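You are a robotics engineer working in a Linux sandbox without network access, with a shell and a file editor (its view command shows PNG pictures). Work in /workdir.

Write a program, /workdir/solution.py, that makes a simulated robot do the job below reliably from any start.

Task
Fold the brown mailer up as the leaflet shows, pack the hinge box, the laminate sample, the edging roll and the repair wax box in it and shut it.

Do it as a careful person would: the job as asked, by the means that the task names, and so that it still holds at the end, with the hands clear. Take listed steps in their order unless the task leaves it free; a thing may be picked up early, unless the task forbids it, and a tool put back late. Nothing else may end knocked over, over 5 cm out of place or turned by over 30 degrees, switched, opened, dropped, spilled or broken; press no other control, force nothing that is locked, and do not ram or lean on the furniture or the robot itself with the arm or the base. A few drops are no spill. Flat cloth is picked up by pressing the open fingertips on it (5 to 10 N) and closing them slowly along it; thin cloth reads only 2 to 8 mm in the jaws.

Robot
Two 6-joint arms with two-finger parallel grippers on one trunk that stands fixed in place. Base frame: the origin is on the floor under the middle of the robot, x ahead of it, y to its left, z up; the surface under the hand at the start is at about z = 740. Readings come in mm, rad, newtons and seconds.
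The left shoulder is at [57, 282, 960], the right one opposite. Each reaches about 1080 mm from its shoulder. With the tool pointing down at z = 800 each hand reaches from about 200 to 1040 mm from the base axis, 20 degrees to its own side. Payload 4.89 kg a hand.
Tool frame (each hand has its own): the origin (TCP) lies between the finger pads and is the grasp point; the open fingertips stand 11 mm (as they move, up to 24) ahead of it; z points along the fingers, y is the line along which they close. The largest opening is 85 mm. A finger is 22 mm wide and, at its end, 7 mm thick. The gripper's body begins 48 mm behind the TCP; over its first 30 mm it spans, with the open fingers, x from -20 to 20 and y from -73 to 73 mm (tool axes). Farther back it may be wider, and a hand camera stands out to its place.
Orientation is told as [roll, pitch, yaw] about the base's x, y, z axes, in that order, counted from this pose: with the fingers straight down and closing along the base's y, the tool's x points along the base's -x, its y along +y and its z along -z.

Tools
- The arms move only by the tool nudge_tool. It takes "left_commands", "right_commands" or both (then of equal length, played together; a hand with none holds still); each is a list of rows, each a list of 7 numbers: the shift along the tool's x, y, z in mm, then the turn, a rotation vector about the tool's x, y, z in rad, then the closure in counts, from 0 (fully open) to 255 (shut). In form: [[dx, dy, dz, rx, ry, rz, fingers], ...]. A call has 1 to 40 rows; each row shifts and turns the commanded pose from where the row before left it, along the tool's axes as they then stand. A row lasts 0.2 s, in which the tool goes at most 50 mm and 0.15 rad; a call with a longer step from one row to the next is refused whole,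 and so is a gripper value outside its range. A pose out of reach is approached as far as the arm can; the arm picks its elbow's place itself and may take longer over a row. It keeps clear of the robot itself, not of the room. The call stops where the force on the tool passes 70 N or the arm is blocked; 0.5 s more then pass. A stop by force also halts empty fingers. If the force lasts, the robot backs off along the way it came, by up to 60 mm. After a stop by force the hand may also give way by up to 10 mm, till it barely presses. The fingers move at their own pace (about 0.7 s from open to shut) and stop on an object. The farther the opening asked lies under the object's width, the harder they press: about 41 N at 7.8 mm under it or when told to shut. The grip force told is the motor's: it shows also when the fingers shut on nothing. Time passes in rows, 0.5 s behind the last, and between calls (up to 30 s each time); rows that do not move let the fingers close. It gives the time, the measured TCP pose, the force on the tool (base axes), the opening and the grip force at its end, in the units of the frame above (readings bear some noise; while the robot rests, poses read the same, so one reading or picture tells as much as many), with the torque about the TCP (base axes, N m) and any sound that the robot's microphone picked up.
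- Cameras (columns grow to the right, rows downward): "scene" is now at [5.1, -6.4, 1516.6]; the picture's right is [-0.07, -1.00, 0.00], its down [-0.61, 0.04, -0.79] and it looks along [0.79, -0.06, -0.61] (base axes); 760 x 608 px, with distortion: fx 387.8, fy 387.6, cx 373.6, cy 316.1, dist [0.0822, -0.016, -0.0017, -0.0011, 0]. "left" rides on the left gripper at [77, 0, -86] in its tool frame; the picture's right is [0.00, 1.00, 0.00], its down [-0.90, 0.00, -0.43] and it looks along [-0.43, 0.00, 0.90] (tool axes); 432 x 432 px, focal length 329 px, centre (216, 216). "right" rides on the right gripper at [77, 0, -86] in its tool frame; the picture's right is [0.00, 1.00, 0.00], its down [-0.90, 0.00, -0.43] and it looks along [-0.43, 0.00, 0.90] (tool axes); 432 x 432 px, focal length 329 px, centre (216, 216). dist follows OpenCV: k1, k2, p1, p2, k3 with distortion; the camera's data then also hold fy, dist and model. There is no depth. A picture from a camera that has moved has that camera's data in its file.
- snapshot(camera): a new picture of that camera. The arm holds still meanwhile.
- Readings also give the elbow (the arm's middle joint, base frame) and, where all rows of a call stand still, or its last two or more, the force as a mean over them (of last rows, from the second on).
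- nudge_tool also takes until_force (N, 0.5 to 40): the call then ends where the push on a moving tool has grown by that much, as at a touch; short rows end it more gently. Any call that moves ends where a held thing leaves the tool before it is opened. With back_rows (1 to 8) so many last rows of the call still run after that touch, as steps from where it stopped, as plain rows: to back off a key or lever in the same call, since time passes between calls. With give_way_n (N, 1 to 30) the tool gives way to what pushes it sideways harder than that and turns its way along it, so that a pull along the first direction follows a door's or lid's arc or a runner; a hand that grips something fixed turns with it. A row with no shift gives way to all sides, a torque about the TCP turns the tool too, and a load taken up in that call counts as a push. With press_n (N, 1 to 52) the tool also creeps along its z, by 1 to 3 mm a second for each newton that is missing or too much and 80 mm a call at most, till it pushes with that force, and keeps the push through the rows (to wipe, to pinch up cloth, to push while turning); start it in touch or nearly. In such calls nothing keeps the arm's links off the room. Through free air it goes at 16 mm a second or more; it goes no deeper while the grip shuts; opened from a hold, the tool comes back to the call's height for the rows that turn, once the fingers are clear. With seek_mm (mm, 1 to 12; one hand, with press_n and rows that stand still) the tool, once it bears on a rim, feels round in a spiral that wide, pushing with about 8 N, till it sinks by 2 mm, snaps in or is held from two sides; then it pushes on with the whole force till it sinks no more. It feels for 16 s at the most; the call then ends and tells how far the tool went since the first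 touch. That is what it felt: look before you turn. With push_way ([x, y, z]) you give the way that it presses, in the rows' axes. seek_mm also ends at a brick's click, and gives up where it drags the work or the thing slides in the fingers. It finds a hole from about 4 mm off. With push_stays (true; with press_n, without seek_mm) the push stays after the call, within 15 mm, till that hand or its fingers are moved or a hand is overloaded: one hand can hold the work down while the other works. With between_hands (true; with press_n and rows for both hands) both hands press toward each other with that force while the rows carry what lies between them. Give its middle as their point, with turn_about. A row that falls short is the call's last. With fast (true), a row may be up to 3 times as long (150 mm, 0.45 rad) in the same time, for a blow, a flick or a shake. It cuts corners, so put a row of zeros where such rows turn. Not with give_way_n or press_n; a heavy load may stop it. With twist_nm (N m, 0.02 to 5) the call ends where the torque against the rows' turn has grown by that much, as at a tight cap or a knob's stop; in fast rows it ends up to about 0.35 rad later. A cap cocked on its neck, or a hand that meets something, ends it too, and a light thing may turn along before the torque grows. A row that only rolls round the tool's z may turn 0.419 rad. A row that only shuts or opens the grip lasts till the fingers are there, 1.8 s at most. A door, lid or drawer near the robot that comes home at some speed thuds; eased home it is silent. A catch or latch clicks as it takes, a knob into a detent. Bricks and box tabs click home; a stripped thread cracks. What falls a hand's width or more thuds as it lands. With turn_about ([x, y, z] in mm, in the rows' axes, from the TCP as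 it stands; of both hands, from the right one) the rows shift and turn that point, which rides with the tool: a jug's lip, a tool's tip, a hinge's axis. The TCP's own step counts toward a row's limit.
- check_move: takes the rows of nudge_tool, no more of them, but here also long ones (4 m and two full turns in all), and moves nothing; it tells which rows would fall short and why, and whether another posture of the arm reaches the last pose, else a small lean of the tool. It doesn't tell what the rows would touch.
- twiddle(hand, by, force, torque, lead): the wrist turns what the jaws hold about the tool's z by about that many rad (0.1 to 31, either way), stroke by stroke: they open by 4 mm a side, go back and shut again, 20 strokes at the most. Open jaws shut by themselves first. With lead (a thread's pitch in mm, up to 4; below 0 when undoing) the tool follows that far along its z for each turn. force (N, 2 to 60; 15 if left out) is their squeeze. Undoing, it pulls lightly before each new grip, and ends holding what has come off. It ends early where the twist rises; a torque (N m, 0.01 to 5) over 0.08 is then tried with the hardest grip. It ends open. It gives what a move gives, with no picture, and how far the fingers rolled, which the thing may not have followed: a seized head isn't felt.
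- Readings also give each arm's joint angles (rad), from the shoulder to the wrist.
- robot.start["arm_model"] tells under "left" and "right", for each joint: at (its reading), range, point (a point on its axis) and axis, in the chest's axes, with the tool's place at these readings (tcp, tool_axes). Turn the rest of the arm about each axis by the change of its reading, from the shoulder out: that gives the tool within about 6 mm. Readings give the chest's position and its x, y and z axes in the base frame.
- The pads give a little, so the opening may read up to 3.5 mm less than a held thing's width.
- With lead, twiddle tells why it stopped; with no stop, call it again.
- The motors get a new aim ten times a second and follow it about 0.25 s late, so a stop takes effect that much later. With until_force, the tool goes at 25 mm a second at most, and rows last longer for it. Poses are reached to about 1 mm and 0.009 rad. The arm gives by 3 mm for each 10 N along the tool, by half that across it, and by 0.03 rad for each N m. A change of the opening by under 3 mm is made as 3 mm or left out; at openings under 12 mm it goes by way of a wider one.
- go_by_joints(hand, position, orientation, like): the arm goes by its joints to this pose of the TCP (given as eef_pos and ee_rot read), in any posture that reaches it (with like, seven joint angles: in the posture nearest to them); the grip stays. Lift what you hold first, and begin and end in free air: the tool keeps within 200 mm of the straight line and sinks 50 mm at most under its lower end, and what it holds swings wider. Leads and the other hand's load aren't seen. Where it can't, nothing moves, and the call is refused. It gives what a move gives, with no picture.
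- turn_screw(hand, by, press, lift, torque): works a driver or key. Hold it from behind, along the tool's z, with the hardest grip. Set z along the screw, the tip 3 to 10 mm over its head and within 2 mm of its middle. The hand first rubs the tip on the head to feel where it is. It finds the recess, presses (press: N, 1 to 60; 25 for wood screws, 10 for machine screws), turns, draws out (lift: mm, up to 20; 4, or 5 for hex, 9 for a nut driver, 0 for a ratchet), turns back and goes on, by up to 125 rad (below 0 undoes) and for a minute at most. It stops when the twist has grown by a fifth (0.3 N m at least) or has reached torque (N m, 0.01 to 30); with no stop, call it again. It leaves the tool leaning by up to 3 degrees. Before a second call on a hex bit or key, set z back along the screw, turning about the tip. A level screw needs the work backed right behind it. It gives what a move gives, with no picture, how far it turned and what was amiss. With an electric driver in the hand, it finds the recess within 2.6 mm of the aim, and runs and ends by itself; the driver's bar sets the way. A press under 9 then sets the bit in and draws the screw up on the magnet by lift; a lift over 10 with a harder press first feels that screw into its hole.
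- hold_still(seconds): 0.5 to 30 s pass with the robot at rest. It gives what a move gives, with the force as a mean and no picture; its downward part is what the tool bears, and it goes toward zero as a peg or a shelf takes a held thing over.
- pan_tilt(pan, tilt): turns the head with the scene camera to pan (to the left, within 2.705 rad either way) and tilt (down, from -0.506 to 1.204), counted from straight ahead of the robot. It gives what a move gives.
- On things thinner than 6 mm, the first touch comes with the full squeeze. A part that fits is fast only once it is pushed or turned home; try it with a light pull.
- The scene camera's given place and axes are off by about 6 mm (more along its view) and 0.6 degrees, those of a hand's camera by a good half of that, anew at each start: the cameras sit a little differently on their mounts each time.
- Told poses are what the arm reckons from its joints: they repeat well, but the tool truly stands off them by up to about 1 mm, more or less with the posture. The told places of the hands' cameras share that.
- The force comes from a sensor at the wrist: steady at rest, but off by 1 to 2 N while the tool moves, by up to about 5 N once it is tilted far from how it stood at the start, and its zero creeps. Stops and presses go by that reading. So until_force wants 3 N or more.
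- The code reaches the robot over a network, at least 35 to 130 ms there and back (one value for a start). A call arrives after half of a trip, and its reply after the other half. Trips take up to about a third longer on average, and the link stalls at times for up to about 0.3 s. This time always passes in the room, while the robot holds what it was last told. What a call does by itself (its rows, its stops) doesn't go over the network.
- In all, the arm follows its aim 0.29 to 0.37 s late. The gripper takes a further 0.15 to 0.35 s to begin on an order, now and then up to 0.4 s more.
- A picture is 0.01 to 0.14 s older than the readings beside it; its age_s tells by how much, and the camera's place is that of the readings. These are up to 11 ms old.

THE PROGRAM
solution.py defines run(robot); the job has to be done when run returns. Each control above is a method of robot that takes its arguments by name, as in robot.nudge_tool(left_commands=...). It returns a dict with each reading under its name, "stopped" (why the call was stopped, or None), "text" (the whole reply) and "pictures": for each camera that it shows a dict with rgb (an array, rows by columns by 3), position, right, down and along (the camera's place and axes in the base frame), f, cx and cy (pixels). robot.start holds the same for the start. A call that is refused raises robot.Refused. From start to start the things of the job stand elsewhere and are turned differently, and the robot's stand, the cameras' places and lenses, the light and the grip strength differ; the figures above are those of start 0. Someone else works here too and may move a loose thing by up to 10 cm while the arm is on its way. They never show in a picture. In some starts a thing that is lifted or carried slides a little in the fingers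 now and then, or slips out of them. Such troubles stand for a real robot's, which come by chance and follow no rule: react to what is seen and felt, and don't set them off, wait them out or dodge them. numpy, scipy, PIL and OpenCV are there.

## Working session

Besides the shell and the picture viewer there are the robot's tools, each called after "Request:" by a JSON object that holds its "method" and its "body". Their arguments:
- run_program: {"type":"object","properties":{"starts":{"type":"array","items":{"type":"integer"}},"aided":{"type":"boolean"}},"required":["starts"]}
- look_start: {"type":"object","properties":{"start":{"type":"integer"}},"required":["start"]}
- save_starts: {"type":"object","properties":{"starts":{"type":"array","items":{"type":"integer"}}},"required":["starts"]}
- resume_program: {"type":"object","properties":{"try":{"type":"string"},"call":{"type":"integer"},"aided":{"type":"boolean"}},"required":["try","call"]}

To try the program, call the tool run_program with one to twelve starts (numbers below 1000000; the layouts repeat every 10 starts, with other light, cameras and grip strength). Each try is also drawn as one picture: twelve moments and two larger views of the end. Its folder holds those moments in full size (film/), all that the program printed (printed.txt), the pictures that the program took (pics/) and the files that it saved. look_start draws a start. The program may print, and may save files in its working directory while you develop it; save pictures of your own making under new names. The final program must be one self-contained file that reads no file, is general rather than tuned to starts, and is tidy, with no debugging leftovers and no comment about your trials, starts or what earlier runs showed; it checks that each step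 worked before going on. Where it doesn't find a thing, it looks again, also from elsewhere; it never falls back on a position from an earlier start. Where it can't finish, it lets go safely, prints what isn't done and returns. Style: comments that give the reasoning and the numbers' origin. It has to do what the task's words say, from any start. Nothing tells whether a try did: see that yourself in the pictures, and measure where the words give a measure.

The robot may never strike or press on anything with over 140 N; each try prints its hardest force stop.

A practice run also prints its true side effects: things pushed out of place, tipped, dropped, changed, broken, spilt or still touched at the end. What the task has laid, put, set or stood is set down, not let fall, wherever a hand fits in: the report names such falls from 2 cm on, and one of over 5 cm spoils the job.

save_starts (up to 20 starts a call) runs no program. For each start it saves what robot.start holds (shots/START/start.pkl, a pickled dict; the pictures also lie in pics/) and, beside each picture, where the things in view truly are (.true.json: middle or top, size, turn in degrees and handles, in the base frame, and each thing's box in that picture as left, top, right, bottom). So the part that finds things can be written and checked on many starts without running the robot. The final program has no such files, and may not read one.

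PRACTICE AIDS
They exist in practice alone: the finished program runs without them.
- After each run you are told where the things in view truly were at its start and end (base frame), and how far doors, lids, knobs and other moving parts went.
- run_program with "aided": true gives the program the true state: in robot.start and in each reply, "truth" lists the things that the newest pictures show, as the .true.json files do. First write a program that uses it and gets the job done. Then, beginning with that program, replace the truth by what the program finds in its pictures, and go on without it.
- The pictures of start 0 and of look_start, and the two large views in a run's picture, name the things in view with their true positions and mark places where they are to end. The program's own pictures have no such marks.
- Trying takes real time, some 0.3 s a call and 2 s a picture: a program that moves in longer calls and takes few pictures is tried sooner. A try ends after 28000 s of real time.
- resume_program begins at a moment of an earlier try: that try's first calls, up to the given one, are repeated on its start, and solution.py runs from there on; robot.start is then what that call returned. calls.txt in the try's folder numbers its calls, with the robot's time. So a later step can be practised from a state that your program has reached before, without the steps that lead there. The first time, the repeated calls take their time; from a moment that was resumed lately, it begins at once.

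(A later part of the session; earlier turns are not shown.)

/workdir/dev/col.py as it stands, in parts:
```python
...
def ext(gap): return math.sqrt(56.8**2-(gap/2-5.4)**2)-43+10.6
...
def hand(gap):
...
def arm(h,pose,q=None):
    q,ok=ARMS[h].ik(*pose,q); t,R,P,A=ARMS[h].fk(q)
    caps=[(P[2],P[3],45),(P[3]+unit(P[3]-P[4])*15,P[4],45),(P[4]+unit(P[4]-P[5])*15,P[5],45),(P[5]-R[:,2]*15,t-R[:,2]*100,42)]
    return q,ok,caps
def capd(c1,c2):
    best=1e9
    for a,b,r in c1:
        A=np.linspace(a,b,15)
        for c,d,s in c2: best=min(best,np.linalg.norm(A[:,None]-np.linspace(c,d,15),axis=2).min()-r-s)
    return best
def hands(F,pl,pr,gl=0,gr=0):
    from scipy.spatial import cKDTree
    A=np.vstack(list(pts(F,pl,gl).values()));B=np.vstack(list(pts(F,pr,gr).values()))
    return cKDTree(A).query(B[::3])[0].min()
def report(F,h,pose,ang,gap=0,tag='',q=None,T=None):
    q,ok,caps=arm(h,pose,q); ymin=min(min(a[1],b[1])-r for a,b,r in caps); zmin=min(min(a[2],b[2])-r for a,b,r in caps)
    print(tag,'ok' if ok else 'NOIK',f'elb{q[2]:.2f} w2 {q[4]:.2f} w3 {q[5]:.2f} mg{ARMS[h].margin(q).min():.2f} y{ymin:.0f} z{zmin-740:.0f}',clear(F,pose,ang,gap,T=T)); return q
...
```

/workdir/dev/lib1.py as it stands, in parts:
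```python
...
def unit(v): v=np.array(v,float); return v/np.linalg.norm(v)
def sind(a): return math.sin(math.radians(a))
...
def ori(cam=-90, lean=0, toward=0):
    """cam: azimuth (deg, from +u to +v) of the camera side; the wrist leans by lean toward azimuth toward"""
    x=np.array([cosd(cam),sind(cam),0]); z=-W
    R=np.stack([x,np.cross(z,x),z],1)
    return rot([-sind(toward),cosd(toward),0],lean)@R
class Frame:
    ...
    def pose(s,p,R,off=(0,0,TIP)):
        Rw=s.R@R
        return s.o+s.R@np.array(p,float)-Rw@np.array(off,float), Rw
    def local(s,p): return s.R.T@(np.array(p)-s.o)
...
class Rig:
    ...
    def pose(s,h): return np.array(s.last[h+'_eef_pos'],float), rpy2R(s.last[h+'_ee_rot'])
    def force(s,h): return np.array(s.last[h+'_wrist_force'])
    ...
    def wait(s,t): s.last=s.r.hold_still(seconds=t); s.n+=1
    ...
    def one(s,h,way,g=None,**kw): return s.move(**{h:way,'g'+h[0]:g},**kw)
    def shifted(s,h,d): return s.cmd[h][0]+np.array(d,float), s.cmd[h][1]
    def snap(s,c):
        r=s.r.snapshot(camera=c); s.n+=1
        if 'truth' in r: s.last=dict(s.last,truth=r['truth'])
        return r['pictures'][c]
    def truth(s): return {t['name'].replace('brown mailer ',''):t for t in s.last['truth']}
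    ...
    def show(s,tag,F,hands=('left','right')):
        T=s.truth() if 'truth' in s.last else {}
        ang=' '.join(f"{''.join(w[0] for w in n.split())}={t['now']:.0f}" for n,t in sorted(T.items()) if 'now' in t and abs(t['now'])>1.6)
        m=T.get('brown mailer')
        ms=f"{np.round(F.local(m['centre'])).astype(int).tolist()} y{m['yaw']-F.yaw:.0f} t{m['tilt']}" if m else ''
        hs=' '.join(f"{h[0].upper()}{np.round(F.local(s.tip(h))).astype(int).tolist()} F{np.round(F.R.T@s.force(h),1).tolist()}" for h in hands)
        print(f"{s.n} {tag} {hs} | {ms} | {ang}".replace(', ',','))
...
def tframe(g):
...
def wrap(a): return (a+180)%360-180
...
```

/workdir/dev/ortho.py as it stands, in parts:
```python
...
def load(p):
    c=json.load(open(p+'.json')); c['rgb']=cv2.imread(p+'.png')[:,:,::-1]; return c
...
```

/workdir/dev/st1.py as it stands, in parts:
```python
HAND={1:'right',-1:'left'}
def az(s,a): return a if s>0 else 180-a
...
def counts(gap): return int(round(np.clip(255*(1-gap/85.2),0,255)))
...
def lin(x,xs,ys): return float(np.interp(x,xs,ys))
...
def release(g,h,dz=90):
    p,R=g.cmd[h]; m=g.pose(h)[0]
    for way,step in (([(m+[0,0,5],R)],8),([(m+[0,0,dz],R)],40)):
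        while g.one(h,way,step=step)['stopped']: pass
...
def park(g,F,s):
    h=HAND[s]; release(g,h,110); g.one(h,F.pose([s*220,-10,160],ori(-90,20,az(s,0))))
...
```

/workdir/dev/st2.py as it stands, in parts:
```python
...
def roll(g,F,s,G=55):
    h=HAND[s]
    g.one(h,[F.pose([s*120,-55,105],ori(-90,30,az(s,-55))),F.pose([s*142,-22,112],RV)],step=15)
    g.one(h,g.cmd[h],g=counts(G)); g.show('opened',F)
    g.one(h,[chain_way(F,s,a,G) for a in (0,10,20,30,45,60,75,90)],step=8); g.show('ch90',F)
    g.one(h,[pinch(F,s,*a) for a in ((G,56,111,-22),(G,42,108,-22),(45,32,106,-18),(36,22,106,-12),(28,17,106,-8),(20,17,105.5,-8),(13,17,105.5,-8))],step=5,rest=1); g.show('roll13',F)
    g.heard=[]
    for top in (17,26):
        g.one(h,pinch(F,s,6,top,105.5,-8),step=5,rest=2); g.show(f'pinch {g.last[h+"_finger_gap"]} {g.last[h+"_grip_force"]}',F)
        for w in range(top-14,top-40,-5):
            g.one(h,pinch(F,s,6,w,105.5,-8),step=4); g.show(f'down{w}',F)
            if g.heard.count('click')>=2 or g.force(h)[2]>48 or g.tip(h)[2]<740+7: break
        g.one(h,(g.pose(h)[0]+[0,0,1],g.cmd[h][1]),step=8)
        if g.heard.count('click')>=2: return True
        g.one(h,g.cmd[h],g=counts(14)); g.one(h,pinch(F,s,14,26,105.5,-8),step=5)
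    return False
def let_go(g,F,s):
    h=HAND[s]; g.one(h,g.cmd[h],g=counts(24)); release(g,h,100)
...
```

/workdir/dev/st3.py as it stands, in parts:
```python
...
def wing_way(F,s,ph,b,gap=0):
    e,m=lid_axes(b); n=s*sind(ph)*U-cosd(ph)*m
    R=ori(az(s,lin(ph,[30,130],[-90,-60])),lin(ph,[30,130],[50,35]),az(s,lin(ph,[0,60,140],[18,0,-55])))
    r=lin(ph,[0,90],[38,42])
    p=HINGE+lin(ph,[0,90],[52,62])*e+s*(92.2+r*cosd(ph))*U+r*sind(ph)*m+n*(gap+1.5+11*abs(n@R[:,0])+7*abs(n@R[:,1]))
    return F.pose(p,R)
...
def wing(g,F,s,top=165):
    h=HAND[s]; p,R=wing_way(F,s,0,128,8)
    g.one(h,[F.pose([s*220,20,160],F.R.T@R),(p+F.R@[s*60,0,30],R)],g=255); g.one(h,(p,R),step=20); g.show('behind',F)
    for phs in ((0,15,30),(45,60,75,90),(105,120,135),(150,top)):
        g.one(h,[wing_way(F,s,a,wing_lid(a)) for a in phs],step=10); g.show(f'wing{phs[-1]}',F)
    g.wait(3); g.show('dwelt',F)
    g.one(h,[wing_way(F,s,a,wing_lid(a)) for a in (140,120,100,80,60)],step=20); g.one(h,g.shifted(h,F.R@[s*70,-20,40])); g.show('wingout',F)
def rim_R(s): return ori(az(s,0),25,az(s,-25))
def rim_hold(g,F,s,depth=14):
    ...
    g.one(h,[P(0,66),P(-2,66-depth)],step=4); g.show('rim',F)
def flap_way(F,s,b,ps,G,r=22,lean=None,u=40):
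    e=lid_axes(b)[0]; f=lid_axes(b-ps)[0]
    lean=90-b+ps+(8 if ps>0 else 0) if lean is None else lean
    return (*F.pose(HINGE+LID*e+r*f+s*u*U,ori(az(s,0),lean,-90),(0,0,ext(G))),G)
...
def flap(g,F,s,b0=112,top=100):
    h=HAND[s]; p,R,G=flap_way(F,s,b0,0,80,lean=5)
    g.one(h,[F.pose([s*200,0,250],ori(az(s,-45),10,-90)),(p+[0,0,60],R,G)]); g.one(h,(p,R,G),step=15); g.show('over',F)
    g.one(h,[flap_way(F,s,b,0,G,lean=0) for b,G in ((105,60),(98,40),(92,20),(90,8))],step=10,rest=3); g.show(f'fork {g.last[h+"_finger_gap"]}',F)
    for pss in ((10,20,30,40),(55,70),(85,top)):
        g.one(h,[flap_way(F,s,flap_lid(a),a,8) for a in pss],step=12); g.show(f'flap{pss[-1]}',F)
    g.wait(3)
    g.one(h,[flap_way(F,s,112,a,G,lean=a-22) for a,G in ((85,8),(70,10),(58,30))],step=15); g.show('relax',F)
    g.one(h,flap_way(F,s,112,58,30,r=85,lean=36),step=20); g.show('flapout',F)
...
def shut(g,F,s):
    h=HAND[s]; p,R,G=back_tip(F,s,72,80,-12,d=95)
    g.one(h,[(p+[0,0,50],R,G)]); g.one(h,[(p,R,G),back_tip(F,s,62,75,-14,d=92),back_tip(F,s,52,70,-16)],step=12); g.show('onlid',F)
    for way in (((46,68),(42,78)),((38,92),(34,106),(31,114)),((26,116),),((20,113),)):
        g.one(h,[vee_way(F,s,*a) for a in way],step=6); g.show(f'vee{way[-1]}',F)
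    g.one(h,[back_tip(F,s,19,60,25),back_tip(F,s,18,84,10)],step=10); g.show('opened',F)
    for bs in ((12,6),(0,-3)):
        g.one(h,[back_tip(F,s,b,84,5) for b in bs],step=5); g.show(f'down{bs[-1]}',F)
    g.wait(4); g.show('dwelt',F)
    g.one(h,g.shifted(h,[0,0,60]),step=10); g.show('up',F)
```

Request:
{"method": "resume_program", "body": {"try": "033_start4", "call": 149, "aided": true}}

```text
start 4: the program crashed; ended at 430 s after 64 calls; force stops 0; side effects: spares mailer on the floor; picture: runs/035_start4/film.png
truly, at the start (base frame, mm): brown mailer middle [745.0, 28.0, 741.0], turned -101.0 degrees; hinge box middle [750.0, 361.0, 749.0], turned -165.0 degrees; brown mailer inside top [749.0, 28.0, 743.0], turned -101.0 degrees; laminate sample middle [797.0, -330.0, 749.0], turned -84.0 degrees; edging roll middle [701.0, -380.0, 749.0], turned 41.0 degrees; repair wax box middle [930.0, 274.0, 748.0], turned 171.0 degrees; brown mailer left front ear middle [678.0, 173.0, 741.0], turned to -0.0 degrees (shut 90.0, open 0.0); brown mailer left wall top middle [778.0, 195.0, 741.0], turned to 0.0 degrees (shut 90.0, open 0.0); brown mailer left outer wall middle [771.0, 161.0, 741.0], turned to 0.0 degrees (shut 90.0, open 0.0); brown mailer left inner wall middle [784.0, 229.0, 741.0], turned to 0.0 degrees (shut 90.0, open 0.0); brown mailer front wall middle [652.0, 47.0, 741.0], turned to 0.0 degrees (shut 90.0, open 0.0); brown mailer right inner wall middle [706.0, -172.0, 741.0], turned to 0.0 degrees (shut 90.0, open 0.0); brown mailer right wall top middle [713.0, -138.0, 741.0], turned to 0.0 degrees (shut 90.0, open 0.0); brown mailer left back ear middle [862.0, 137.0, 741.0], turned to 0.0 degrees (shut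 90.0, open 0.0); brown mailer right outer wall middle [719.0, -104.0, 741.0], turned to 0.0 degrees (shut 90.0, open 0.0); brown mailer right back ear middle [813.0, -116.0, 741.0], turned to 0.0 degrees (shut 90.0, open 0.0)
truly, at the end (base frame, mm): brown mailer middle [601.0, 31.0, 1.0], turned -169.0 degrees; brown mailer inside top [602.0, 27.0, 3.0], turned -169.0 degrees
truly, parts that move: brown mailer left front ear turns from 90 (shut) to 0 (open) degrees: -0 at the start, -0 to -0 on the way, -0 at the end; brown mailer left wall top turns from 90 (shut) to 0 (open) degrees: 0 at the start, 0 to 79.1 on the way, 79 at the end; brown mailer left outer wall turns from 90 (shut) to 0 (open) degrees: 0 at the start, 0 to 90.4 on the way, 89.7 at the end; brown mailer left inner wall turns from 90 (shut) to 0 (open) degrees: 0 at the start, 0 to 100.3 on the way, 100.2 at the end; brown mailer front wall turns from 90 (shut) to 0 (open) degrees: 0 at the start, 0 to 91.2 on the way, 90.6 at the end; brown mailer right inner wall turns from 90 (shut) to 0 (open) degrees: 0 at the start, 0 to 109.3 on the way, 84.6 at the end; brown mailer right wall top turns from 90 (shut) to 0 (open) degrees: 0 at the start, 0 to 95.1 on the way, 95.1 at the end; brown mailer left back ear turns from 90 (shut) to 0 (open) degrees: 0 at the start, 0 to 0 on the way, 0 at the end
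[-1.2,-0.9,24.3] R[30,137,145] F[0.0,-0.3,-1.5] | [0,0,2] y-0 t0 | bw=89 fw=91 liw=100 llw=89 low=90 lwt=79 l=-7 rbe=90 rlw=70 rwt=83 tf=43
202 lid90 L[-108,-18,63] F[-1.0,-0.9,23.9] R[30,77,172] F[-0.0,0.3,-0.9] | [0,0,2] y-0 t0 | bw=90 fw=91 liw=100 llw=89 low=90 lwt=79 rbe=90 rlw=70 rwt=83 tf=43
203 lid60 L[-107,-18,63] F[0.2,-1.8,23.6] R[31,21,165] F[2.5,4.0,3.5] | [2,-5,2] y-3 t0 | bw=91 fw=91 liw=100 llw=89 low=90 lwt=79 l=24 riw=85 rlw=70 rwt=95 tf=43
TEXT 204 ['heard: thud']
204 lid30 L[-108,-20,51] F[-0.4,0.5,-0.9] R[30,-25,124] F[-0.1,-0.0,-0.9] | [-26,-103,-738] y-80 t0 | 
207 lidout L[-108,-19,51] F[-0.5,0.5,-1.0] R[29,57,243] F[-0.3,0.6,-1.1] | [-23,-99,-739] y-76 t0 | 
[601.  31. 740.] -169.0
208 look  | [0,0,-739] y0 t0 | 
210 onlid L[-98,-63,51] F[-0.7,0.0,-0.8] R[24,-25,137] F[0.5,-0.3,-0.1] | [0,0,-739] y0 t0 | 
211 vee(42,78) L[-98,-63,51] F[-0.6,-0.2,-0.7] R[24,-31,121] F[0.7,-0.9,0.9] | [0,0,-739] y0 t0 | 
212 vee(31,114) L[-98,-63,51] F[-1.0,0.1,-0.8] R[24,-30,100] F[0.4,0.2,-0.1] | [0,0,-739] y0 t0 | 
TEXT 213 ['right hand out of reach, approached as far as the arm can: row 1 (row 1: the arm would meet the other arm; short by 5.0 mm and 0.0']
Traceback (most recent call last):
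  File "solution.py", line 338, in run
    rim_hold(g,F,-1); F=look(g); flap(g,F,1); F=look(g); lower_lid(g,F,1); F=look(g); shut(g,F,1); F=look(g); g.wait(10); look(g)
                                                                                      ~~~~^^^^^^^
  File "solution.py", line 326, in shut
    g.one(h,[vee_way(F,s,*a) for a in way],step=6); g.show(f'vee{way[-1]}',F)
    ~~~~~^^^^^^^^^^^^^^^^^^^^^^^^^^^^^^^^^^^^^^^^^
  File "solution.py", line 96, in one
    def one(s,h,way,g=None,**kw): return s.move(**{h:way,'g'+h[0]:g},**kw)
                                         ~~~~~~^^^^^^^^^^^^^^^^^^^^^^^^^^^
  File "solution.py", line 64, in move
    want=dict(s.cmd); st=s.play({h:dense[h][a:a+40] for h in ways},**kw)
                         ~~~~~~^^^^^^^^^^^^^^^^^^^^^^^^^^^^^^^^^^^^^^^^^
  File "solution.py", line 91, in play
    if 'out of reach' in s.last['text'] or 'short' in s.last['text']: raise RuntimeError('short')
                                                                      ^^^^^^^^^^^^^^^^^^^^^^^^^^^
RuntimeError: short
```

```bash
cd /workdir && cat runs/035_start4/printed.txt | cut -c1-250 | head -42; ls runs/035_start4/film runs/035_start4/pics
```

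```text
[657.8   4.  740. ] -88.7
150 look  | [0,0,1] y-0 t0 | bw=89 fw=91 liw=100 low=90 lwt=79 l=-26 rbe=90 rfe=90 row=90
155 behind L[-20,11,3] F[-1.7,1.4,29.2] R[131,115,90] F[-0.4,0.0,-0.5] | [0,0,1] y-0 t0 | bw=89 fw=91 liw=100 low=90 lwt=79 l=-26 rbe=90 rfe=90 row=90
156 wing30 L[-20,11,3] F[-2.1,0.6,30.1] R[134,70,118] F[0.2,1.2,-0.9] | [0,0,1] y-0 t0 | bw=91 fw=91 liw=100 low=90 lwt=79 l=-12 rbe=90 rfe=90 row=90
157 wing90 L[-20,11,3] F[-1.2,1.6,28.7] R[102,39,133] F[2.4,0.6,-0.5] | [0,0,1] y-0 t0 | bw=91 fw=91 liw=100 low=90 lwt=79 l=-9 rbe=90 rfe=90 row=90
158 wing135 L[-20,11,3] F[-0.6,1.8,28.5] R[70,52,134] F[1.1,-1.5,-0.6] | [0,0,1] y-0 t0 | bw=91 fw=91 liw=100 low=90 lwt=79 l=-23 rbe=90 rfe=90 row=90
159 wing165 L[-20,11,3] F[-0.8,1.3,29.3] R[55,70,127] F[0.8,-2.2,-0.8] | [0,0,1] y-0 t0 | bw=90 fw=91 liw=100 low=90 lwt=79 l=-30 rbe=90 rfe=90 row=90
160 dwelt L[-20,11,3] F[-1.3,1.4,29.0] R[55,70,128] F[0.6,-2.4,-1.1] | [0,0,1] y-0 t0 | bw=89 fw=91 liw=100 low=90 lwt=79 l=-30 rbe=90 rfe=90 row=90
162 wingout L[-20,11,3] F[-2.3,1.4,29.2] R[192,27,166] F[-0.2,0.1,-0.6] | [0,0,1] y-0 t0 | bw=89 fw=91 liw=100 low=90 lwt=79 l=-26 rbe=90 rfe=90 row=90
170 behind L[-130,113,92] F[-0.1,1.0,-1.3] R[20,-4,4] F[2.7,-2.9,35.0] | [0,-1,1] y-0 t0 | bw=89 fw=91 liw=100 low=90 lwt=79 l=-26 rbe=90 rfe=90 row=90
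171 wing30 L[-134,68,121] F[0.1,3.4,-2.6] R[20,-4,4] F[2.8,-2.0,34.3] | [0,-1,1] y-0 t0 | bw=91 fw=91 liw=100 llw=12 low=90 lwt=79 l=-5 rbe=90 rfe=90 row=90
172 wing90 L[-103,37,135] F[-4.0,2.6,-3.3] R[20,-4,4] F[2.2,-2.3,34.9] | [0,-1,1] y-0 t0 | bw=91 fw=91 liw=100 llw=73 low=90 lwt=79 l=9 rbe=90 rfe=90 row=90
173 wing135 L[-70,50,136] F[-2.3,-0.3,-1.8] R[23,-1,3] F[7.3,3.6,33.0] | [2,3,1] y-3 t0 | bw=90 fw=91 liw=100 llw=136 lwt=79 l=-8 rbe=90 rfe=90 row=90
174 wing165 L[-54,68,130] F[-2.0,-1.2,-0.3] R[23,-1,3] F[7.8,3.8,33.0] | [2,3,1] y-3 t0 | bw=89 fw=91 liw=100 llw=157 lwt=79 l=-16 rbe=90 rfe=90 row=90
175 dwelt L[-54,68,130] F[-1.1,-1.3,-0.5] R[23,-1,3] F[7.8,3.5,32.8] | [2,3,1] y-3 t0 | bw=88 fw=91 liw=100 llw=157 lwt=79 l=-16 rbe=90 rfe=90 row=90
177 wingout L[-191,26,167] F[0.7,1.0,-2.4] R[23,-1,3] F[8.6,4.1,32.0] | [2,3,1] y-3 t0 | bw=89 fw=91 liw=100 llw=90 low=90 lwt=79 l=-7 rbe=90 rfe=90 row=90
179 slid L[-220,-10,160] F[-0.1,0.7,-0.8] R[21,39,4] F[1.0,-16.3,36.5] | [0,42,1] y-3 t0 | bw=90 fw=91 liw=100 llw=89 low=90 lwt=79 l=-4 rbe=90 rfe=90 row=90
[700.    5.4 740. ] -91.6
180 look  | [0,0,1] y-0 t0 | bw=90 fw=91 liw=100 low=90 lwt=79 l=-4 rbe=90 rfe=90 riw=96 row=90 rwt=83
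[700.    5.3 740. ] -91.7
184 look  | [0,0,1] y-0 t0 | liw=100 llw=89 low=90 lwt=79 rbe=90 rfe=90 riw=96 rlw=70 row=90 rwt=83
187 rim L[-106,-18,63] F[-3.3,-4.6,23.0] R[220,-9,159] F[0.1,0.0,-0.6] | [0,0,1] y-0 t0 | bw=90 fw=91 liw=100 llw=89 low=90 lwt=79 l=-4 rlw=70 row=90 rwt=83
[700.    5.2 740. ] -91.7
188 look  | [0,0,1] y-0 t0 | bw=90 fw=91 liw=100 llw=89 low=90 lwt=79 l=-4 riw=96 rlw=70 row=90 rwt=83
190 over L[-107,-18,63] F[-3.5,-3.4,22.9] R[40,123,198] F[-0.3,0.8,4.4] | [0,0,1] y-0 t0 | bw=91 fw=91 liw=100 llw=89 low=90 lwt=79 l=-15 rbe=90 rlw=70 rwt=83
191 fork 7.3 L[-107,-18,63] F[-3.4,-4.3,23.3] R[40,66,210] F[-0.2,-0.4,-0.8] | [0,0,1] y-0 t0 | bw=90 fw=91 liw=100 llw=89 low=90 lwt=79 l=-2 rbe=90 rlw=70 rwt=83
192 flap40 L[-106,-18,63] F[-3.1,-3.3,22.9] R[39,66,209] F[-2.0,-3.8,4.2] | [0,0,1] y-0 t0 | bw=90 fw=91 liw=100 llw=89 low=90 lwt=79 l=-3 rbe=90 rlw=70 rwt=83 tf=33
TEXT 193 ['stopped in row 4 (right hand): the held thing left the tool; the commanded pose is now the measured one']
195 flap70 L[-106,-17,63] F[-3.1,-2.4,24.4] R[40,79,198] F[0.9,-3.2,3.4] | [0,1,1] y-0 t0 | bw=89 fw=91 liw=100 llw=89 low=90 lwt=79 l=-10 rbe=90 rlw=70 rwt=83 tf=64
196 flap100 L[-106,-17,63] F[-3.2,-2.3,24.6] R[39,94,185] F[-0.6,-4.4,3.1] | [0,1,1] y-0 t0 | bw=89 fw=91 liw=100 llw=89 low=90 lwt=79 l=-16 rbe=90 rlw=70 rwt=83 tf=96
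198 relax L[-106,-17,63] F[-3.0,-2.3,24.8] R[40,98,197] F[-0.7,-2.4,-2.5] | [0,1,2] y-0 t0 | bw=89 fw=91 liw=100 llw=89 low=90 lwt=79 l=-9 rbe=90 rlw=70 rwt=83 tf=46
199 flapout L[-106,-17,63] F[-1.3,-1.0,23.9] R[40,61,248] F[-0.6,-1.1,-1.5] | [2,-1,2] y-1 t0 | bw=89 fw=91 liw=100 llw=89 low=90 lwt=79 l=-7 riw=96 rlw=70 rwt=83 tf=42
[698.9   2.7 740. ] -93.0
200 look  | [0,0,2] y-0 t0 | bw=89 fw=91 liw=100 llw=89 low=90 lwt=79 l=-7 riw=96 rlw=70 rwt=83 tf=42
201 behind L[-108,-18,63] F[-1.2,-0.9,24.3] R[30,137,145] F[0.0,-0.3,-1.5] | [0,0,2] y-0 t0 | bw=89 fw=91 liw=100 llw=89 low=90 lwt=79 l=-7 rbe=90 rlw=70 rwt=83 tf=43
202 lid90 L[-108,-18,63] F[-1.0,-0.9,23.9] R[30,77,172] F[-0.0,0.3,-0.9] | [0,0,2] y-0 t0 | bw=90 fw=91 liw=100 llw=89 low=90 lwt=79 rbe=90 rlw=70 rwt=83 tf=43
203 lid60 L[-107,-18,63] F[0.2,-1.8,23.6] R[31,21,165] F[2.5,4.0,3.5] | [2,-5,2] y-3 t0 | bw=91 fw=91 liw=100 llw=89 low=90 lwt=79 l=24 riw=85 rlw=70 rwt=95 tf=43
TEXT 204 ['heard: thud']
204 lid30 L[-108,-20,51] F[-0.4,0.5,-0.9] R[30,-25,124] F[-0.1,-0.0,-0.9] | [-26,-103,-738] y-80 t0 | 
207 lidout L[-108,-19,51] F[-0.5,0.5,-1.0] R[29,57,243] F[-0.3,0.6,-1.1] | [-23,-99,-739] y-76 t0 | 
[601.  31. 740.] -169.0
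208 look  | [0,0,-739] y0 t0 | 
runs/035_start4/film:
00_262s.png
01_276s.png
02_293s.png
03_324s.png
04_342s.png
05_362s.png
06_366s.png
07_372s.png
08_379s.png
09_402s.png
10_421s.png
11_430s.png

runs/035_start4/pics:
195_scene.json
195_scene.png
228_scene.json
228_scene.png
232_scene.json
232_scene.png
236_scene.json
236_scene.png
249_scene.json
249_scene.png
257_scene.json
257_scene.png
```

```bash
cd /workdir && python3 - <<'E'
import json
for t in json.load(open('shots/4/pics/000_scene.true.json')) if isinstance(json.load(open('shots/4/pics/000_scene.true.json')),list) else json.load(open('shots/4/pics/000_scene.true.json'))['things']:
    if 'mailer ' not in t['name'] or 'inside' in t['name']: print(t)
E
ls shots/4/pics
cat > /tmp/t3.py <<'E'
import sys; sys.path.insert(0,'/workdir/dev')
from col import *
for G in (0,15,35,43,47,52,54,60,70,76):
    P=np.vstack(list(hand(G).values())); b=ext(G)-P[:,2]
    print(G,round(ext(G),1),[ (k,round(np.abs(P[b<=k,1]).max())) for k in (5,15,25,35,40,45,50,55,60,70)])
E
python3 /tmp/t3.py
```

```text
{'name': 'brown mailer', 'centre': [745.0, 28.0, 741.0], 'size': [206.0, 128.0, 3.0], 'yaw': -101.0, 'tilt': 0, 'foot_top_z': [740.0, 743.0], 'box': [324, 316, 384, 346]}
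{'name': 'hinge box', 'centre': [750.0, 361.0, 749.0], 'size': [80.0, 45.0, 18.0], 'yaw': -165.0, 'tilt': 0, 'foot_top_z': [740.0, 758.0], 'box': [256, 322, 272, 344]}
{'name': 'brown mailer inside', 'top': [749.0, 28.0, 743.0], 'size': [162.0, 101.0], 'yaw': -101.0}
{'name': 'laminate sample', 'centre': [797.0, -330.0, 749.0], 'size': [70.0, 45.0, 18.0], 'yaw': -84.0, 'tilt': 0, 'foot_top_z': [740.0, 758.0], 'box': [437, 309, 459, 322]}
{'name': 'edging roll', 'centre': [701.0, -380.0, 749.0], 'size': [54.0, 54.0, 19.0], 'yaw': 41.0, 'tilt': 0, 'foot_top_z': [740.0, 759.0], 'box': [460, 325, 475, 340]}
{'name': 'repair wax box', 'centre': [930.0, 274.0, 748.0], 'size': [70.0, 35.0, 17.0], 'yaw': 171.0, 'tilt': 0, 'foot_top_z': [740.0, 757.0], 'box': [288, 296, 299, 307]}
000_left.json
000_left.png
000_left.true.json
000_right.json
000_right.png
000_right.true.json
000_scene.json
000_scene.png
000_scene.true.json
0 24.1 [(5, 7), (15, 12), (25, 14), (35, 19), (40, 23), (45, 27), (50, 32), (55, 34), (60, 39), (70, 48)]
15 24.4 [(5, 14), (15, 20), (25, 21), (35, 27), (40, 30), (45, 36), (50, 39), (55, 42), (60, 46), (70, 51)]
35 23.1 [(5, 24), (15, 30), (25, 31), (35, 37), (40, 41), (45, 47), (50, 49), (55, 51), (60, 52), (70, 56)]
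43 22.1 [(5, 28), (15, 34), (25, 35), (35, 41), (40, 45), (45, 52), (50, 53), (55, 54), (60, 56), (70, 59)]
47 21.4 [(5, 30), (15, 36), (25, 37), (35, 43), (40, 47), (45, 51), (50, 55), (55, 56), (60, 58), (70, 59)]
52 20.5 [(5, 33), (15, 38), (25, 40), (35, 45), (40, 49), (45, 53), (50, 57), (55, 58), (60, 60), (70, 61)]
54 20.1 [(5, 34), (15, 39), (25, 41), (35, 46), (40, 50), (45, 54), (50, 58), (55, 59), (60, 60), (70, 62)]
60 18.8 [(5, 37), (15, 42), (25, 44), (35, 49), (40, 53), (45, 57), (50, 61), (55, 62), (60, 62), (70, 64)]
70 16.1 [(5, 42), (15, 47), (25, 49), (35, 54), (40, 58), (45, 62), (50, 66), (55, 67), (60, 67), (70, 67)]
76 14.1 [(5, 45), (15, 50), (25, 52), (35, 57), (40, 61), (45, 65), (50, 70), (55, 70), (60, 70), (70, 70)]
```

```bash
cd /workdir && python3 - <<'E'
s=open('dev/st3.py').read()
a=s.index('def rim_R'); b=s.index('def flap_way')
s=s[:a]+'''def rim_R(s): return ori(az(s,0),32,az(s,-66))
def rim_hold(g,F,s,depth=22):
    h=HAND[s]; R=rim_R(s); P=lambda du,dv,w:F.pose([s*(107+du),-14+dv,w],R)
    g.one(h,[F.pose([s*190,-10,150],R),P(8,0,100)],g=255); g.one(h,P(0,0,80),step=15)
    g.one(h,[P(0,0,71),P(-0.05*depth,-0.1*depth,71-depth)],step=5); g.show('rim',F)
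def off_rim(g,F,s):
    h=HAND[s]; release(g,h,20); g.one(h,[g.shifted(h,F.R@[s*60,-10,30]),F.pose([s*220,-10,160],ori(-90,20,az(s,0)))])
'''+s[b:]
s=s.replace("top=165","top=178").replace("(105,120,135),(150,top)","(105,120,135),(150,165,top)").replace("g.wait(3); g.show('dwelt',F)\n    g.one(h,[wing_way","g.wait(4); g.show('dwelt',F)\n    g.one(h,[wing_way").replace("for a in (140,120,100,80,60)","for a in (160,140,120,100,80,60)")
s=s.replace("r=lin(ph,[0,90],[38,42])","r=lin(ph,[0,90],[41,44])")
open('dev/st3.py','w').write(s)
E
cat > dev/st4.py <<'E'
SIZE={'hinge box':(80,45,18),'laminate sample':(70,45,18),'repair wax box':(70,35,17),'edging roll':(54,54,19)}
def true_item(g,name):
    g.snap('scene'); T=g.truth()
    if name not in T: g.snap('left'); T=g.truth()
    if name not in T: g.snap('right'); T=g.truth()
    t=T[name]; return np.array(t['centre'][:2]),t['yaw']
def pick(g,s,name,across,lean=0):
    h=HAND[s]; c,yaw=true_item(g,name); wd=SIZE[name][across]
    cam=180 if name=='edging roll' else yaw+(90 if across==0 else 0); cam=180+(cam-180+90)%180-90
    I=Frame(c[0],c[1],cam); R=ori(0,lean,0); P=lambda w:I.pose([0,0,w+11*sind(lean)],R,(0,0,ext(wd)))
    g.one(h,[(*P(150),min(85,wd+30))]); g.snap(h); g.one(h,[P(40)],step=30); g.one(h,P(5),step=10)
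    g.one(h,g.cmd[h],g=counts(wd-4),rest=2); print('grip',name,g.last[h+'_finger_gap'],g.last[h+'_grip_force'],g.force(h))
    g.one(h,P(20),step=8); g.one(h,P(125),step=30,rest=3); print('lifted',g.last[h+'_finger_gap'],g.last[h+'_grip_force'],g.force(h)); g.snap(h)
    return wd
def put(g,F,s,wd,u,v,R,lean=0):
    h=HAND[s]; P=lambda w:F.pose([u,v,w+11*sind(lean)],R,(0,0,ext(wd)))
    g.one(h,P(120),step=30); g.snap(h); g.one(h,P(30),step=15); g.show('in',F); g.one(h,P(7),step=5,rest=1); g.show('down',F)
    g.one(h,g.cmd[h],g=counts(wd+6),rest=2); g.show('open',F); g.one(h,P(30),step=8); g.one(h,P(90),step=25)
def shove(g,F,s,a,b,R,G):
    h=HAND[s]; P=lambda p,w:(*F.pose([*p,w],R,(0,0,ext(G))),G)
    g.one(h,[P(a,90),P(a,35)]); g.one(h,P(a,11),step=8); g.show('by',F); g.one(h,P(b,11),step=6,rest=1); g.show('shoved',F)
    g.one(h,[P(np.array(b)+3*unit(np.subtract(a,b)),14),P(b,120)])
def items_say(g,F):
    g.snap('scene'); T=g.truth()
    print({n:(F.local(T[n]['centre']).round(0).tolist(),round(wrap(T[n]['yaw']-F.yaw)),T[n]['tilt']) for n in SIZE if n in T})
def pack_back(g,F,s,name,k):
    wd=pick(g,s,name,1); u=k*(84-SIZE[name][0]/2-2)
    put(g,F,s,wd,u,0,ori(az(s,0))); shove(g,F,s,(u,-38),(u,0.5),ori(-90,6,90),15); g.snap(HAND[s]); items_say(g,F)
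def pack_wax(g,F,s):
    wd=pick(g,s,'repair wax box',0,lean=0); put(g,F,s,wd,s*20,-20,ori(-90)); shove(g,F,s,(-s*29,-20),(s*3,-20),ori(-90),0); g.snap(HAND[s]); items_say(g,F)
def pack_roll(g,F,s,k):
    wd=pick(g,s,'edging roll',0); put(g,F,s,wd,k*32,-21,ori(-90)); g.one(HAND[s],g.shifted(HAND[s],[0,0,40])); g.snap(HAND[s]); items_say(g,F)
E
cat > dev/run.py <<'E'
def look(g):
    g.snap('scene'); F=tframe(g); print(F.o.round(1),round(F.yaw,1)); g.show('look',F,()); return F
def run(robot):
    g=Rig(robot,('033_start4',149)); F=look(g); park(g,F,-1)
    g.one('right',g.shifted('right',[45,0,0]),step=15); let_go(g,F,1); F=look(g); rim_hold(g,F,1,10); F=look(g)
    pack_back(g,F,-1,'hinge box',-1); pack_wax(g,F,-1); F=look(g)
    rim_hold(g,F,-1,10); off_rim(g,F,1); F=look(g)
    pack_back(g,F,1,'laminate sample',1); pack_roll(g,F,1,1); F=look(g)
E
./mk; cat > /tmp/t.py <<'E'
import sys; sys.path.insert(0,'/workdir/dev')
from col import *
for k in (1,2,3): exec(open(f'/workdir/dev/st{k}.py').read())
F=Frame(703,3,-90)
TRAY=dict(bw=89,fw=91,rbe=90,rfe=90,lbe=90,lfe=90,low=90,row=90,lwt=82,rwt=82,liw=97,riw=97,l=-24)
hp=F.pose([-107,-14,71],rim_R(-1))
for b in (110,80,60,40,20,0): report(F,'left',hp,dict(TRAY,rlw=90,llw=90,l=90-b,tf=45 if b>30 else 95),0,'hold')
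q=None
def rep(tag,p,G,ang={}):
    global q
    q=report(F,'right',p[:2],dict(TRAY,**ang),G,f'{tag} G{G:.0f} hands {hands(F,hp,p[:2],0,G):.0f} arms {capd(arm("left",hp)[2],arm("right",p[:2],q)[2]):.0f}',q)
rep('big',F.pose([42,0,8],ori(0),(0,0,ext(45))),51)
rep('big far',F.pose([-42,0,8],ori(0),(0,0,ext(45))),51)
rep('shove',F.pose([42,-38,11],ori(-90,6,90),(0,0,ext(15))),15)
rep('shove far',F.pose([-42,-38,11],ori(-90,6,90),(0,0,ext(15))),15)
rep('shove',F.pose([42,0,11],ori(-90,6,90),(0,0,ext(15))),15)
rep('wax',F.pose([20,-20,8],ori(-90),(0,0,ext(70))),76)
rep('shove',F.pose([-29,-20,11],ori(-90)),0)
rep('roll',F.pose([32,-21,8],ori(-90),(0,0,ext(54))),60)
rep('roll far',F.pose([-32,-21,8],ori(-90),(0,0,ext(54))),60)
for x,y,cam in ((930,274,171+90),(966,193,180),(907,308,180),(969,405,180),(958,440,180)):
    for lean in (0,10,20):
      print(x,y,lean,[ (arm('left',Frame(x,y,cam).pose([0,0,w],ori(0,lean,0),(0,0,18)))[1],round(arm('left',Frame(x,y,cam).pose([0,0,w],ori(0,lean,0),(0,0,18)))[0][2],2)) for w in (5,80,150)])
E
python3 /tmp/t.py
```

```text
hold ok elb1.95 w2 1.47 w3 -1.32 mg0.91 y95 z134 pad-lfe:10 pad-low:2 pad-lwt:2 pad-liw:3 fin-lfe:10 fin-low:5 fin-lwt:5 fin-liw:6
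hold ok elb1.95 w2 1.47 w3 -1.32 mg0.91 y95 z134 pad-lfe:10 pad-low:2 pad-lwt:2 pad-liw:3 fin-lfe:10 fin-low:5 fin-lwt:5 fin-liw:6
hold ok elb1.95 w2 1.47 w3 -1.32 mg0.91 y95 z134 pad-lfe:10 pad-low:2 pad-lwt:2 pad-liw:3 pad-llw:6 fin-lfe:10 fin-low:5 fin-lwt:5 fin-liw:6 fin-llw:8 link-llw:4 body-tf:8
hold ok elb1.95 w2 1.47 w3 -1.32 mg0.91 y95 z134 pad-lfe:10 pad-low:2 pad-lwt:2 pad-liw:3 pad-llw:2 fin-lfe:10 fin-low:5 fin-lwt:5 fin-liw:6 fin-llw:7 link-llw:3 body-l:11
hold ok elb1.95 w2 1.47 w3 -1.32 mg0.91 y95 z134 pad-l:8 pad-lfe:10 pad-low:2 pad-lwt:2 pad-liw:3 pad-llw:2 fin-l:10 fin-lfe:10 fin-low:5 fin-lwt:5 fin-liw:6 fin-llw:7 link-l:3 link-tf:9 link-llw:3
hold ok elb1.95 w2 1.47 w3 -1.32 mg0.91 y95 z134 pad-l:4 pad-lfe:10 pad-low:2 pad-lwt:2 pad-liw:3 pad-llw:4 fin-l:8 fin-lfe:10 fin-low:5 fin-lwt:5 fin-liw:6 fin-llw:8
big G51 hands 82 arms 104 ok elb1.35 w2 1.57 w3 -1.22 mg1.11 y-348 z88 pad-base:6 pad-table:9 fin-fw:5 fin-bw:7 fin-l:9 link-fw:3 link-bw:5 link-l:5
big far G51 hands 7 arms 29 ok elb1.16 w2 1.57 w3 -1.11 mg1.01 y-307 z88 pad-base:6 pad-table:9 fin-fw:5 fin-bw:7 fin-l:9 link-fw:3 link-bw:5 link-l:5
shove G15 hands 73 arms 97 ok elb1.38 w2 1.53 w3 0.36 mg1.15 y-350 z93 pad-base:7 pad-table:10 link-fw:9 link-rwt:8 link-riw:8
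shove far G15 hands 0 arms 19 ok elb1.19 w2 1.52 w3 0.46 mg1.05 y-309 z93 pad-base:7 pad-table:10 link-fw:9 link-lwt:8 link-liw:8
shove G15 hands 78 arms 111 ok elb1.25 w2 1.54 w3 0.34 mg1.08 y-349 z93 pad-base:7 pad-table:10 link-rwt:8 link-riw:8
wax G76 hands 47 arms 76 ok elb1.38 w2 1.57 w3 0.39 mg1.11 y-337 z82 pad-base:7 pad-table:10 fin-rfe:9 fin-rwt:8 fin-riw:6 link-rfe:9 link-rwt:6 link-riw:5
shove G0 hands 10 arms 31 ok elb1.26 w2 1.57 w3 0.45 mg1.07 y-315 z93 pad-base:8 pad-table:11
roll G60 hands 60 arms 87 ok elb1.40 w2 1.57 w3 0.38 mg1.13 y-344 z86 pad-base:6 pad-table:9 fin-rfe:5 fin-row:9 fin-rwt:5 fin-riw:2 link-rfe:5 link-row:8 link-rwt:1 link-riw:1
roll far G60 hands 1 arms 28 ok elb1.26 w2 1.57 w3 0.46 mg1.06 y-312 z86 pad-base:6 pad-table:9 fin-lfe:5 fin-low:9 fin-lwt:5 fin-liw:2 link-lfe:5 link-low:8 link-lwt:1 link-liw:1
930 274 0 [(np.True_, np.float64(0.66)), (np.True_, np.float64(0.59)), (np.True_, np.float64(0.47))]
930 274 10 [(np.True_, np.float64(0.65)), (np.True_, np.float64(0.59)), (np.True_, np.float64(0.46))]
930 274 20 [(np.True_, np.float64(0.62)), (np.True_, np.float64(0.57)), (np.True_, np.float64(0.45))]
966 193 0 [(np.False_, np.float64(0.17)), (np.False_, np.float64(0.03)), (np.False_, np.float64(0.03))]
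966 193 10 [(np.True_, np.float64(0.59)), (np.True_, np.float64(0.54)), (np.True_, np.float64(0.41))]
966 193 20 [(np.True_, np.float64(0.86)), (np.True_, np.float64(0.84)), (np.True_, np.float64(0.78))]
907 308 0 [(np.True_, np.float64(0.85)), (np.True_, np.float64(0.8)), (np.True_, np.float64(0.7))]
907 308 10 [(np.True_, np.float64(1.08)), (np.True_, np.float64(1.05)), (np.True_, np.float64(0.99))]
907 308 20 [(np.True_, np.float64(1.26)), (np.True_, np.float64(1.24)), (np.True_, np.float64(1.2))]
969 405 0 [(np.True_, np.float64(0.4)), (np.True_, np.float64(0.3)), (np.False_, np.float64(0.03))]
969 405 10 [(np.True_, np.float64(0.78)), (np.True_, np.float64(0.74)), (np.True_, np.float64(0.66))]
969 405 20 [(np.True_, np.float64(1.01)), (np.True_, np.float64(0.99)), (np.True_, np.float64(0.94))]
958 440 0 [(np.True_, np.float64(0.52)), (np.True_, np.float64(0.44)), (np.True_, np.float64(0.25))]
958 440 10 [(np.True_, np.float64(0.85)), (np.True_, np.float64(0.81)), (np.True_, np.float64(0.73))]
958 440 20 [(np.True_, np.float64(1.07)), (np.True_, np.float64(1.05)), (np.True_, np.float64(1.0))]
```

```bash
cd /workdir && python3 - <<'E'
s=open('dev/st4.py').read()
s=s.replace("shove(g,F,s,(-s*29,-20),(s*3,-20),ori(-90),0)","shove(g,F,s,(-s*34,-20),(s*1,-20),ori(-90,12,az(s,0)),0)").replace("k*32,-21","k*30,-21").replace("counts(wd+6)","counts(wd+5)")
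open('dev/st4.py','w').write(s)
E
./mk
```

```text
(no output)
```

Request:
{"method": "resume_program", "body": {"try": "033_start4", "call": 149, "aided": true}}

```text
start 4: the program crashed; ended at 425 s after 83 calls; force stops 6, the hardest at 91 N; side effects: spares mailer on the floor; spares hinges on the floor; picture: runs/036_start4/film.png
truly, at the start (base frame, mm): brown mailer middle [745.0, 28.0, 741.0], turned -101.0 degrees; hinge box middle [750.0, 361.0, 749.0], turned -165.0 degrees; brown mailer inside top [749.0, 28.0, 743.0], turned -101.0 degrees; laminate sample middle [797.0, -330.0, 749.0], turned -84.0 degrees; edging roll middle [701.0, -380.0, 749.0], turned 41.0 degrees; repair wax box middle [930.0, 274.0, 748.0], turned 171.0 degrees; brown mailer left front ear middle [678.0, 173.0, 741.0], turned to -0.0 degrees (shut 90.0, open 0.0); brown mailer left wall top middle [778.0, 195.0, 741.0], turned to 0.0 degrees (shut 90.0, open 0.0); brown mailer left outer wall middle [771.0, 161.0, 741.0], turned to 0.0 degrees (shut 90.0, open 0.0); brown mailer left inner wall middle [784.0, 229.0, 741.0], turned to 0.0 degrees (shut 90.0, open 0.0); brown mailer front wall middle [652.0, 47.0, 741.0], turned to 0.0 degrees (shut 90.0, open 0.0); brown mailer right inner wall middle [706.0, -172.0, 741.0], turned to 0.0 degrees (shut 90.0, open 0.0); brown mailer right wall top middle [713.0, -138.0, 741.0], turned to 0.0 degrees (shut 90.0, open 0.0); brown mailer left back ear middle [862.0, 137.0, 741.0], turned to 0.0 degrees (shut 90.0, open 0.0); brown mailer right outer wall middle [719.0, -104.0, 741.0], turned to 0.0 degrees (shut 90.0, open 0.0); brown mailer right back ear middle [813.0, -116.0, 741.0], turned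 to 0.0 degrees (shut 90.0, open 0.0)
truly, at the end (base frame, mm): brown mailer middle [703.0, 272.0, 1.0], turned -65.0 degrees; hinge box middle [446.0, 12.0, 9.0], turned 61.0 degrees; brown mailer inside top [706.0, 274.0, 3.0], turned -65.0 degrees; edging roll middle [701.0, -380.0, 749.0], turned 41.0 degrees; repair wax box middle [703.0, 24.0, 757.0], turned 107.0 degrees; leaflet middle [1100.0, 406.0, 873.0], turned -88.0 degrees
truly, parts that move: brown mailer left front ear turns from 90 (shut) to 0 (open) degrees: -0 at the start, -0 to -0 on the way, -0 at the end; brown mailer left wall top turns from 90 (shut) to 0 (open) degrees: 0 at the start, 0 to 85.7 on the way, 85.7 at the end; brown mailer left outer wall turns from 90 (shut) to 0 (open) degrees: 0 at the start, 0 to 89.7 on the way, 89.7 at the end; brown mailer left inner wall turns from 90 (shut) to 0 (open) degrees: 0 at the start, 0 to 100.2 on the way, 93.6 at the end; brown mailer front wall turns from 90 (shut) to 0 (open) degrees: 0 at the start, 0 to 91.1 on the way, 90.5 at the end; brown mailer right inner wall turns from 90 (shut) to 0 (open) degrees: 0 at the start, 0 to 97.3 on the way, 95.5 at the end; brown mailer right wall top turns from 90 (shut) to 0 (open) degrees: 0 at the start, 0 to 83.8 on the way, 83.8 at the end; brown mailer left back ear turns from 90 (shut) to 0 (open) degrees: 0 at the start, 0 to 0 on the way, 0 at the end
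] F[4.4,-2.8,16.9] | [34,-81,1] y32 t0 | bw=91 fw=90 llw=6 lwt=86 l=31 rfe=90 riw=96 rlw=-50 row=90 rwt=84 tf=-121
TEXT 209 ['stopped in row 3 (left hand): the force on the tool passed its limit at 91 N (the readings are from after the stop); the commanded']
{'hinge box': ([-23.0, -76.0, 12.0], -148, 0), 'laminate sample': ([336.0, 88.0, 9.0], 5, 0), 'repair wax box': ([-20.0, 0.0, 17.0], -164, 90)}
[618.9 -28.7 740. ] -56.4
213 look  | [0,0,1] y0 t0 | bw=91 fw=90 llw=6 lwt=86 l=32 rfe=90 riw=96 rlw=-50 row=90 rwt=84 tf=-124
TEXT 214 ['heard: thud, thud, thud']
216 rim L[-103,-12,54] F[-0.6,0.4,-0.7] R[100,18,59] F[-0.4,-1.0,-0.6] | [-204,237,-739] y-9 t0 | 
[703. 272. 740.] -65.0
220 look  | [0,0,-739] y0 t0 | 
grip laminate sample 45.1 18.7 [ 0.1 -0.1  0.1]
lifted 45.1 19.5 [-0.3  0.3 -1. ]
TEXT 230 ['heard: thud', 'stopped in row 7 (right hand): the held thing left the tool; the commanded pose is now the measured one']
TEXT 232 ['right hand out of reach, approached as far as the arm can: row 22 (row 22: joint 3 at its end (1 is at the shoulder); short by 8.0']
Traceback (most recent call last):
  File "solution.py", line 373, in run
    pack_back(g,F,1,'laminate sample',1); pack_roll(g,F,1,1); F=look(g)
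    ~~~~~~~~~^^^^^^^^^^^^^^^^^^^^^^^^^^^
  File "solution.py", line 361, in pack_back
    put(g,F,s,wd,u,0,ori(az(s,0))); shove(g,F,s,(u,-38),(u,0.5),ori(-90,6,90),15); g.snap(HAND[s]); items_say(g,F)
    ~~~^^^^^^^^^^^^^^^^^^^^^^^^^^^
  File "solution.py", line 350, in put
    g.one(h,P(120),step=30); g.snap(h); g.one(h,P(30),step=15); g.show('in',F); g.one(h,P(7),step=5,rest=1); g.show('down',F)
    ~~~~~^^^^^^^^^^^^^^^^^^
  File "solution.py", line 96, in one
    def one(s,h,way,g=None,**kw): return s.move(**{h:way,'g'+h[0]:g},**kw)
                                         ~~~~~~^^^^^^^^^^^^^^^^^^^^^^^^^^^
  File "solution.py", line 64, in move
    want=dict(s.cmd); st=s.play({h:dense[h][a:a+40] for h in ways},**kw)
                         ~~~~~~^^^^^^^^^^^^^^^^^^^^^^^^^^^^^^^^^^^^^^^^^
  File "solution.py", line 91, in play
    if 'out of reach' in s.last['text'] or 'short' in s.last['text']: raise RuntimeError('short')
                                                                      ^^^^^^^^^^^^^^^^^^^^^^^^^^^
RuntimeError: short
```

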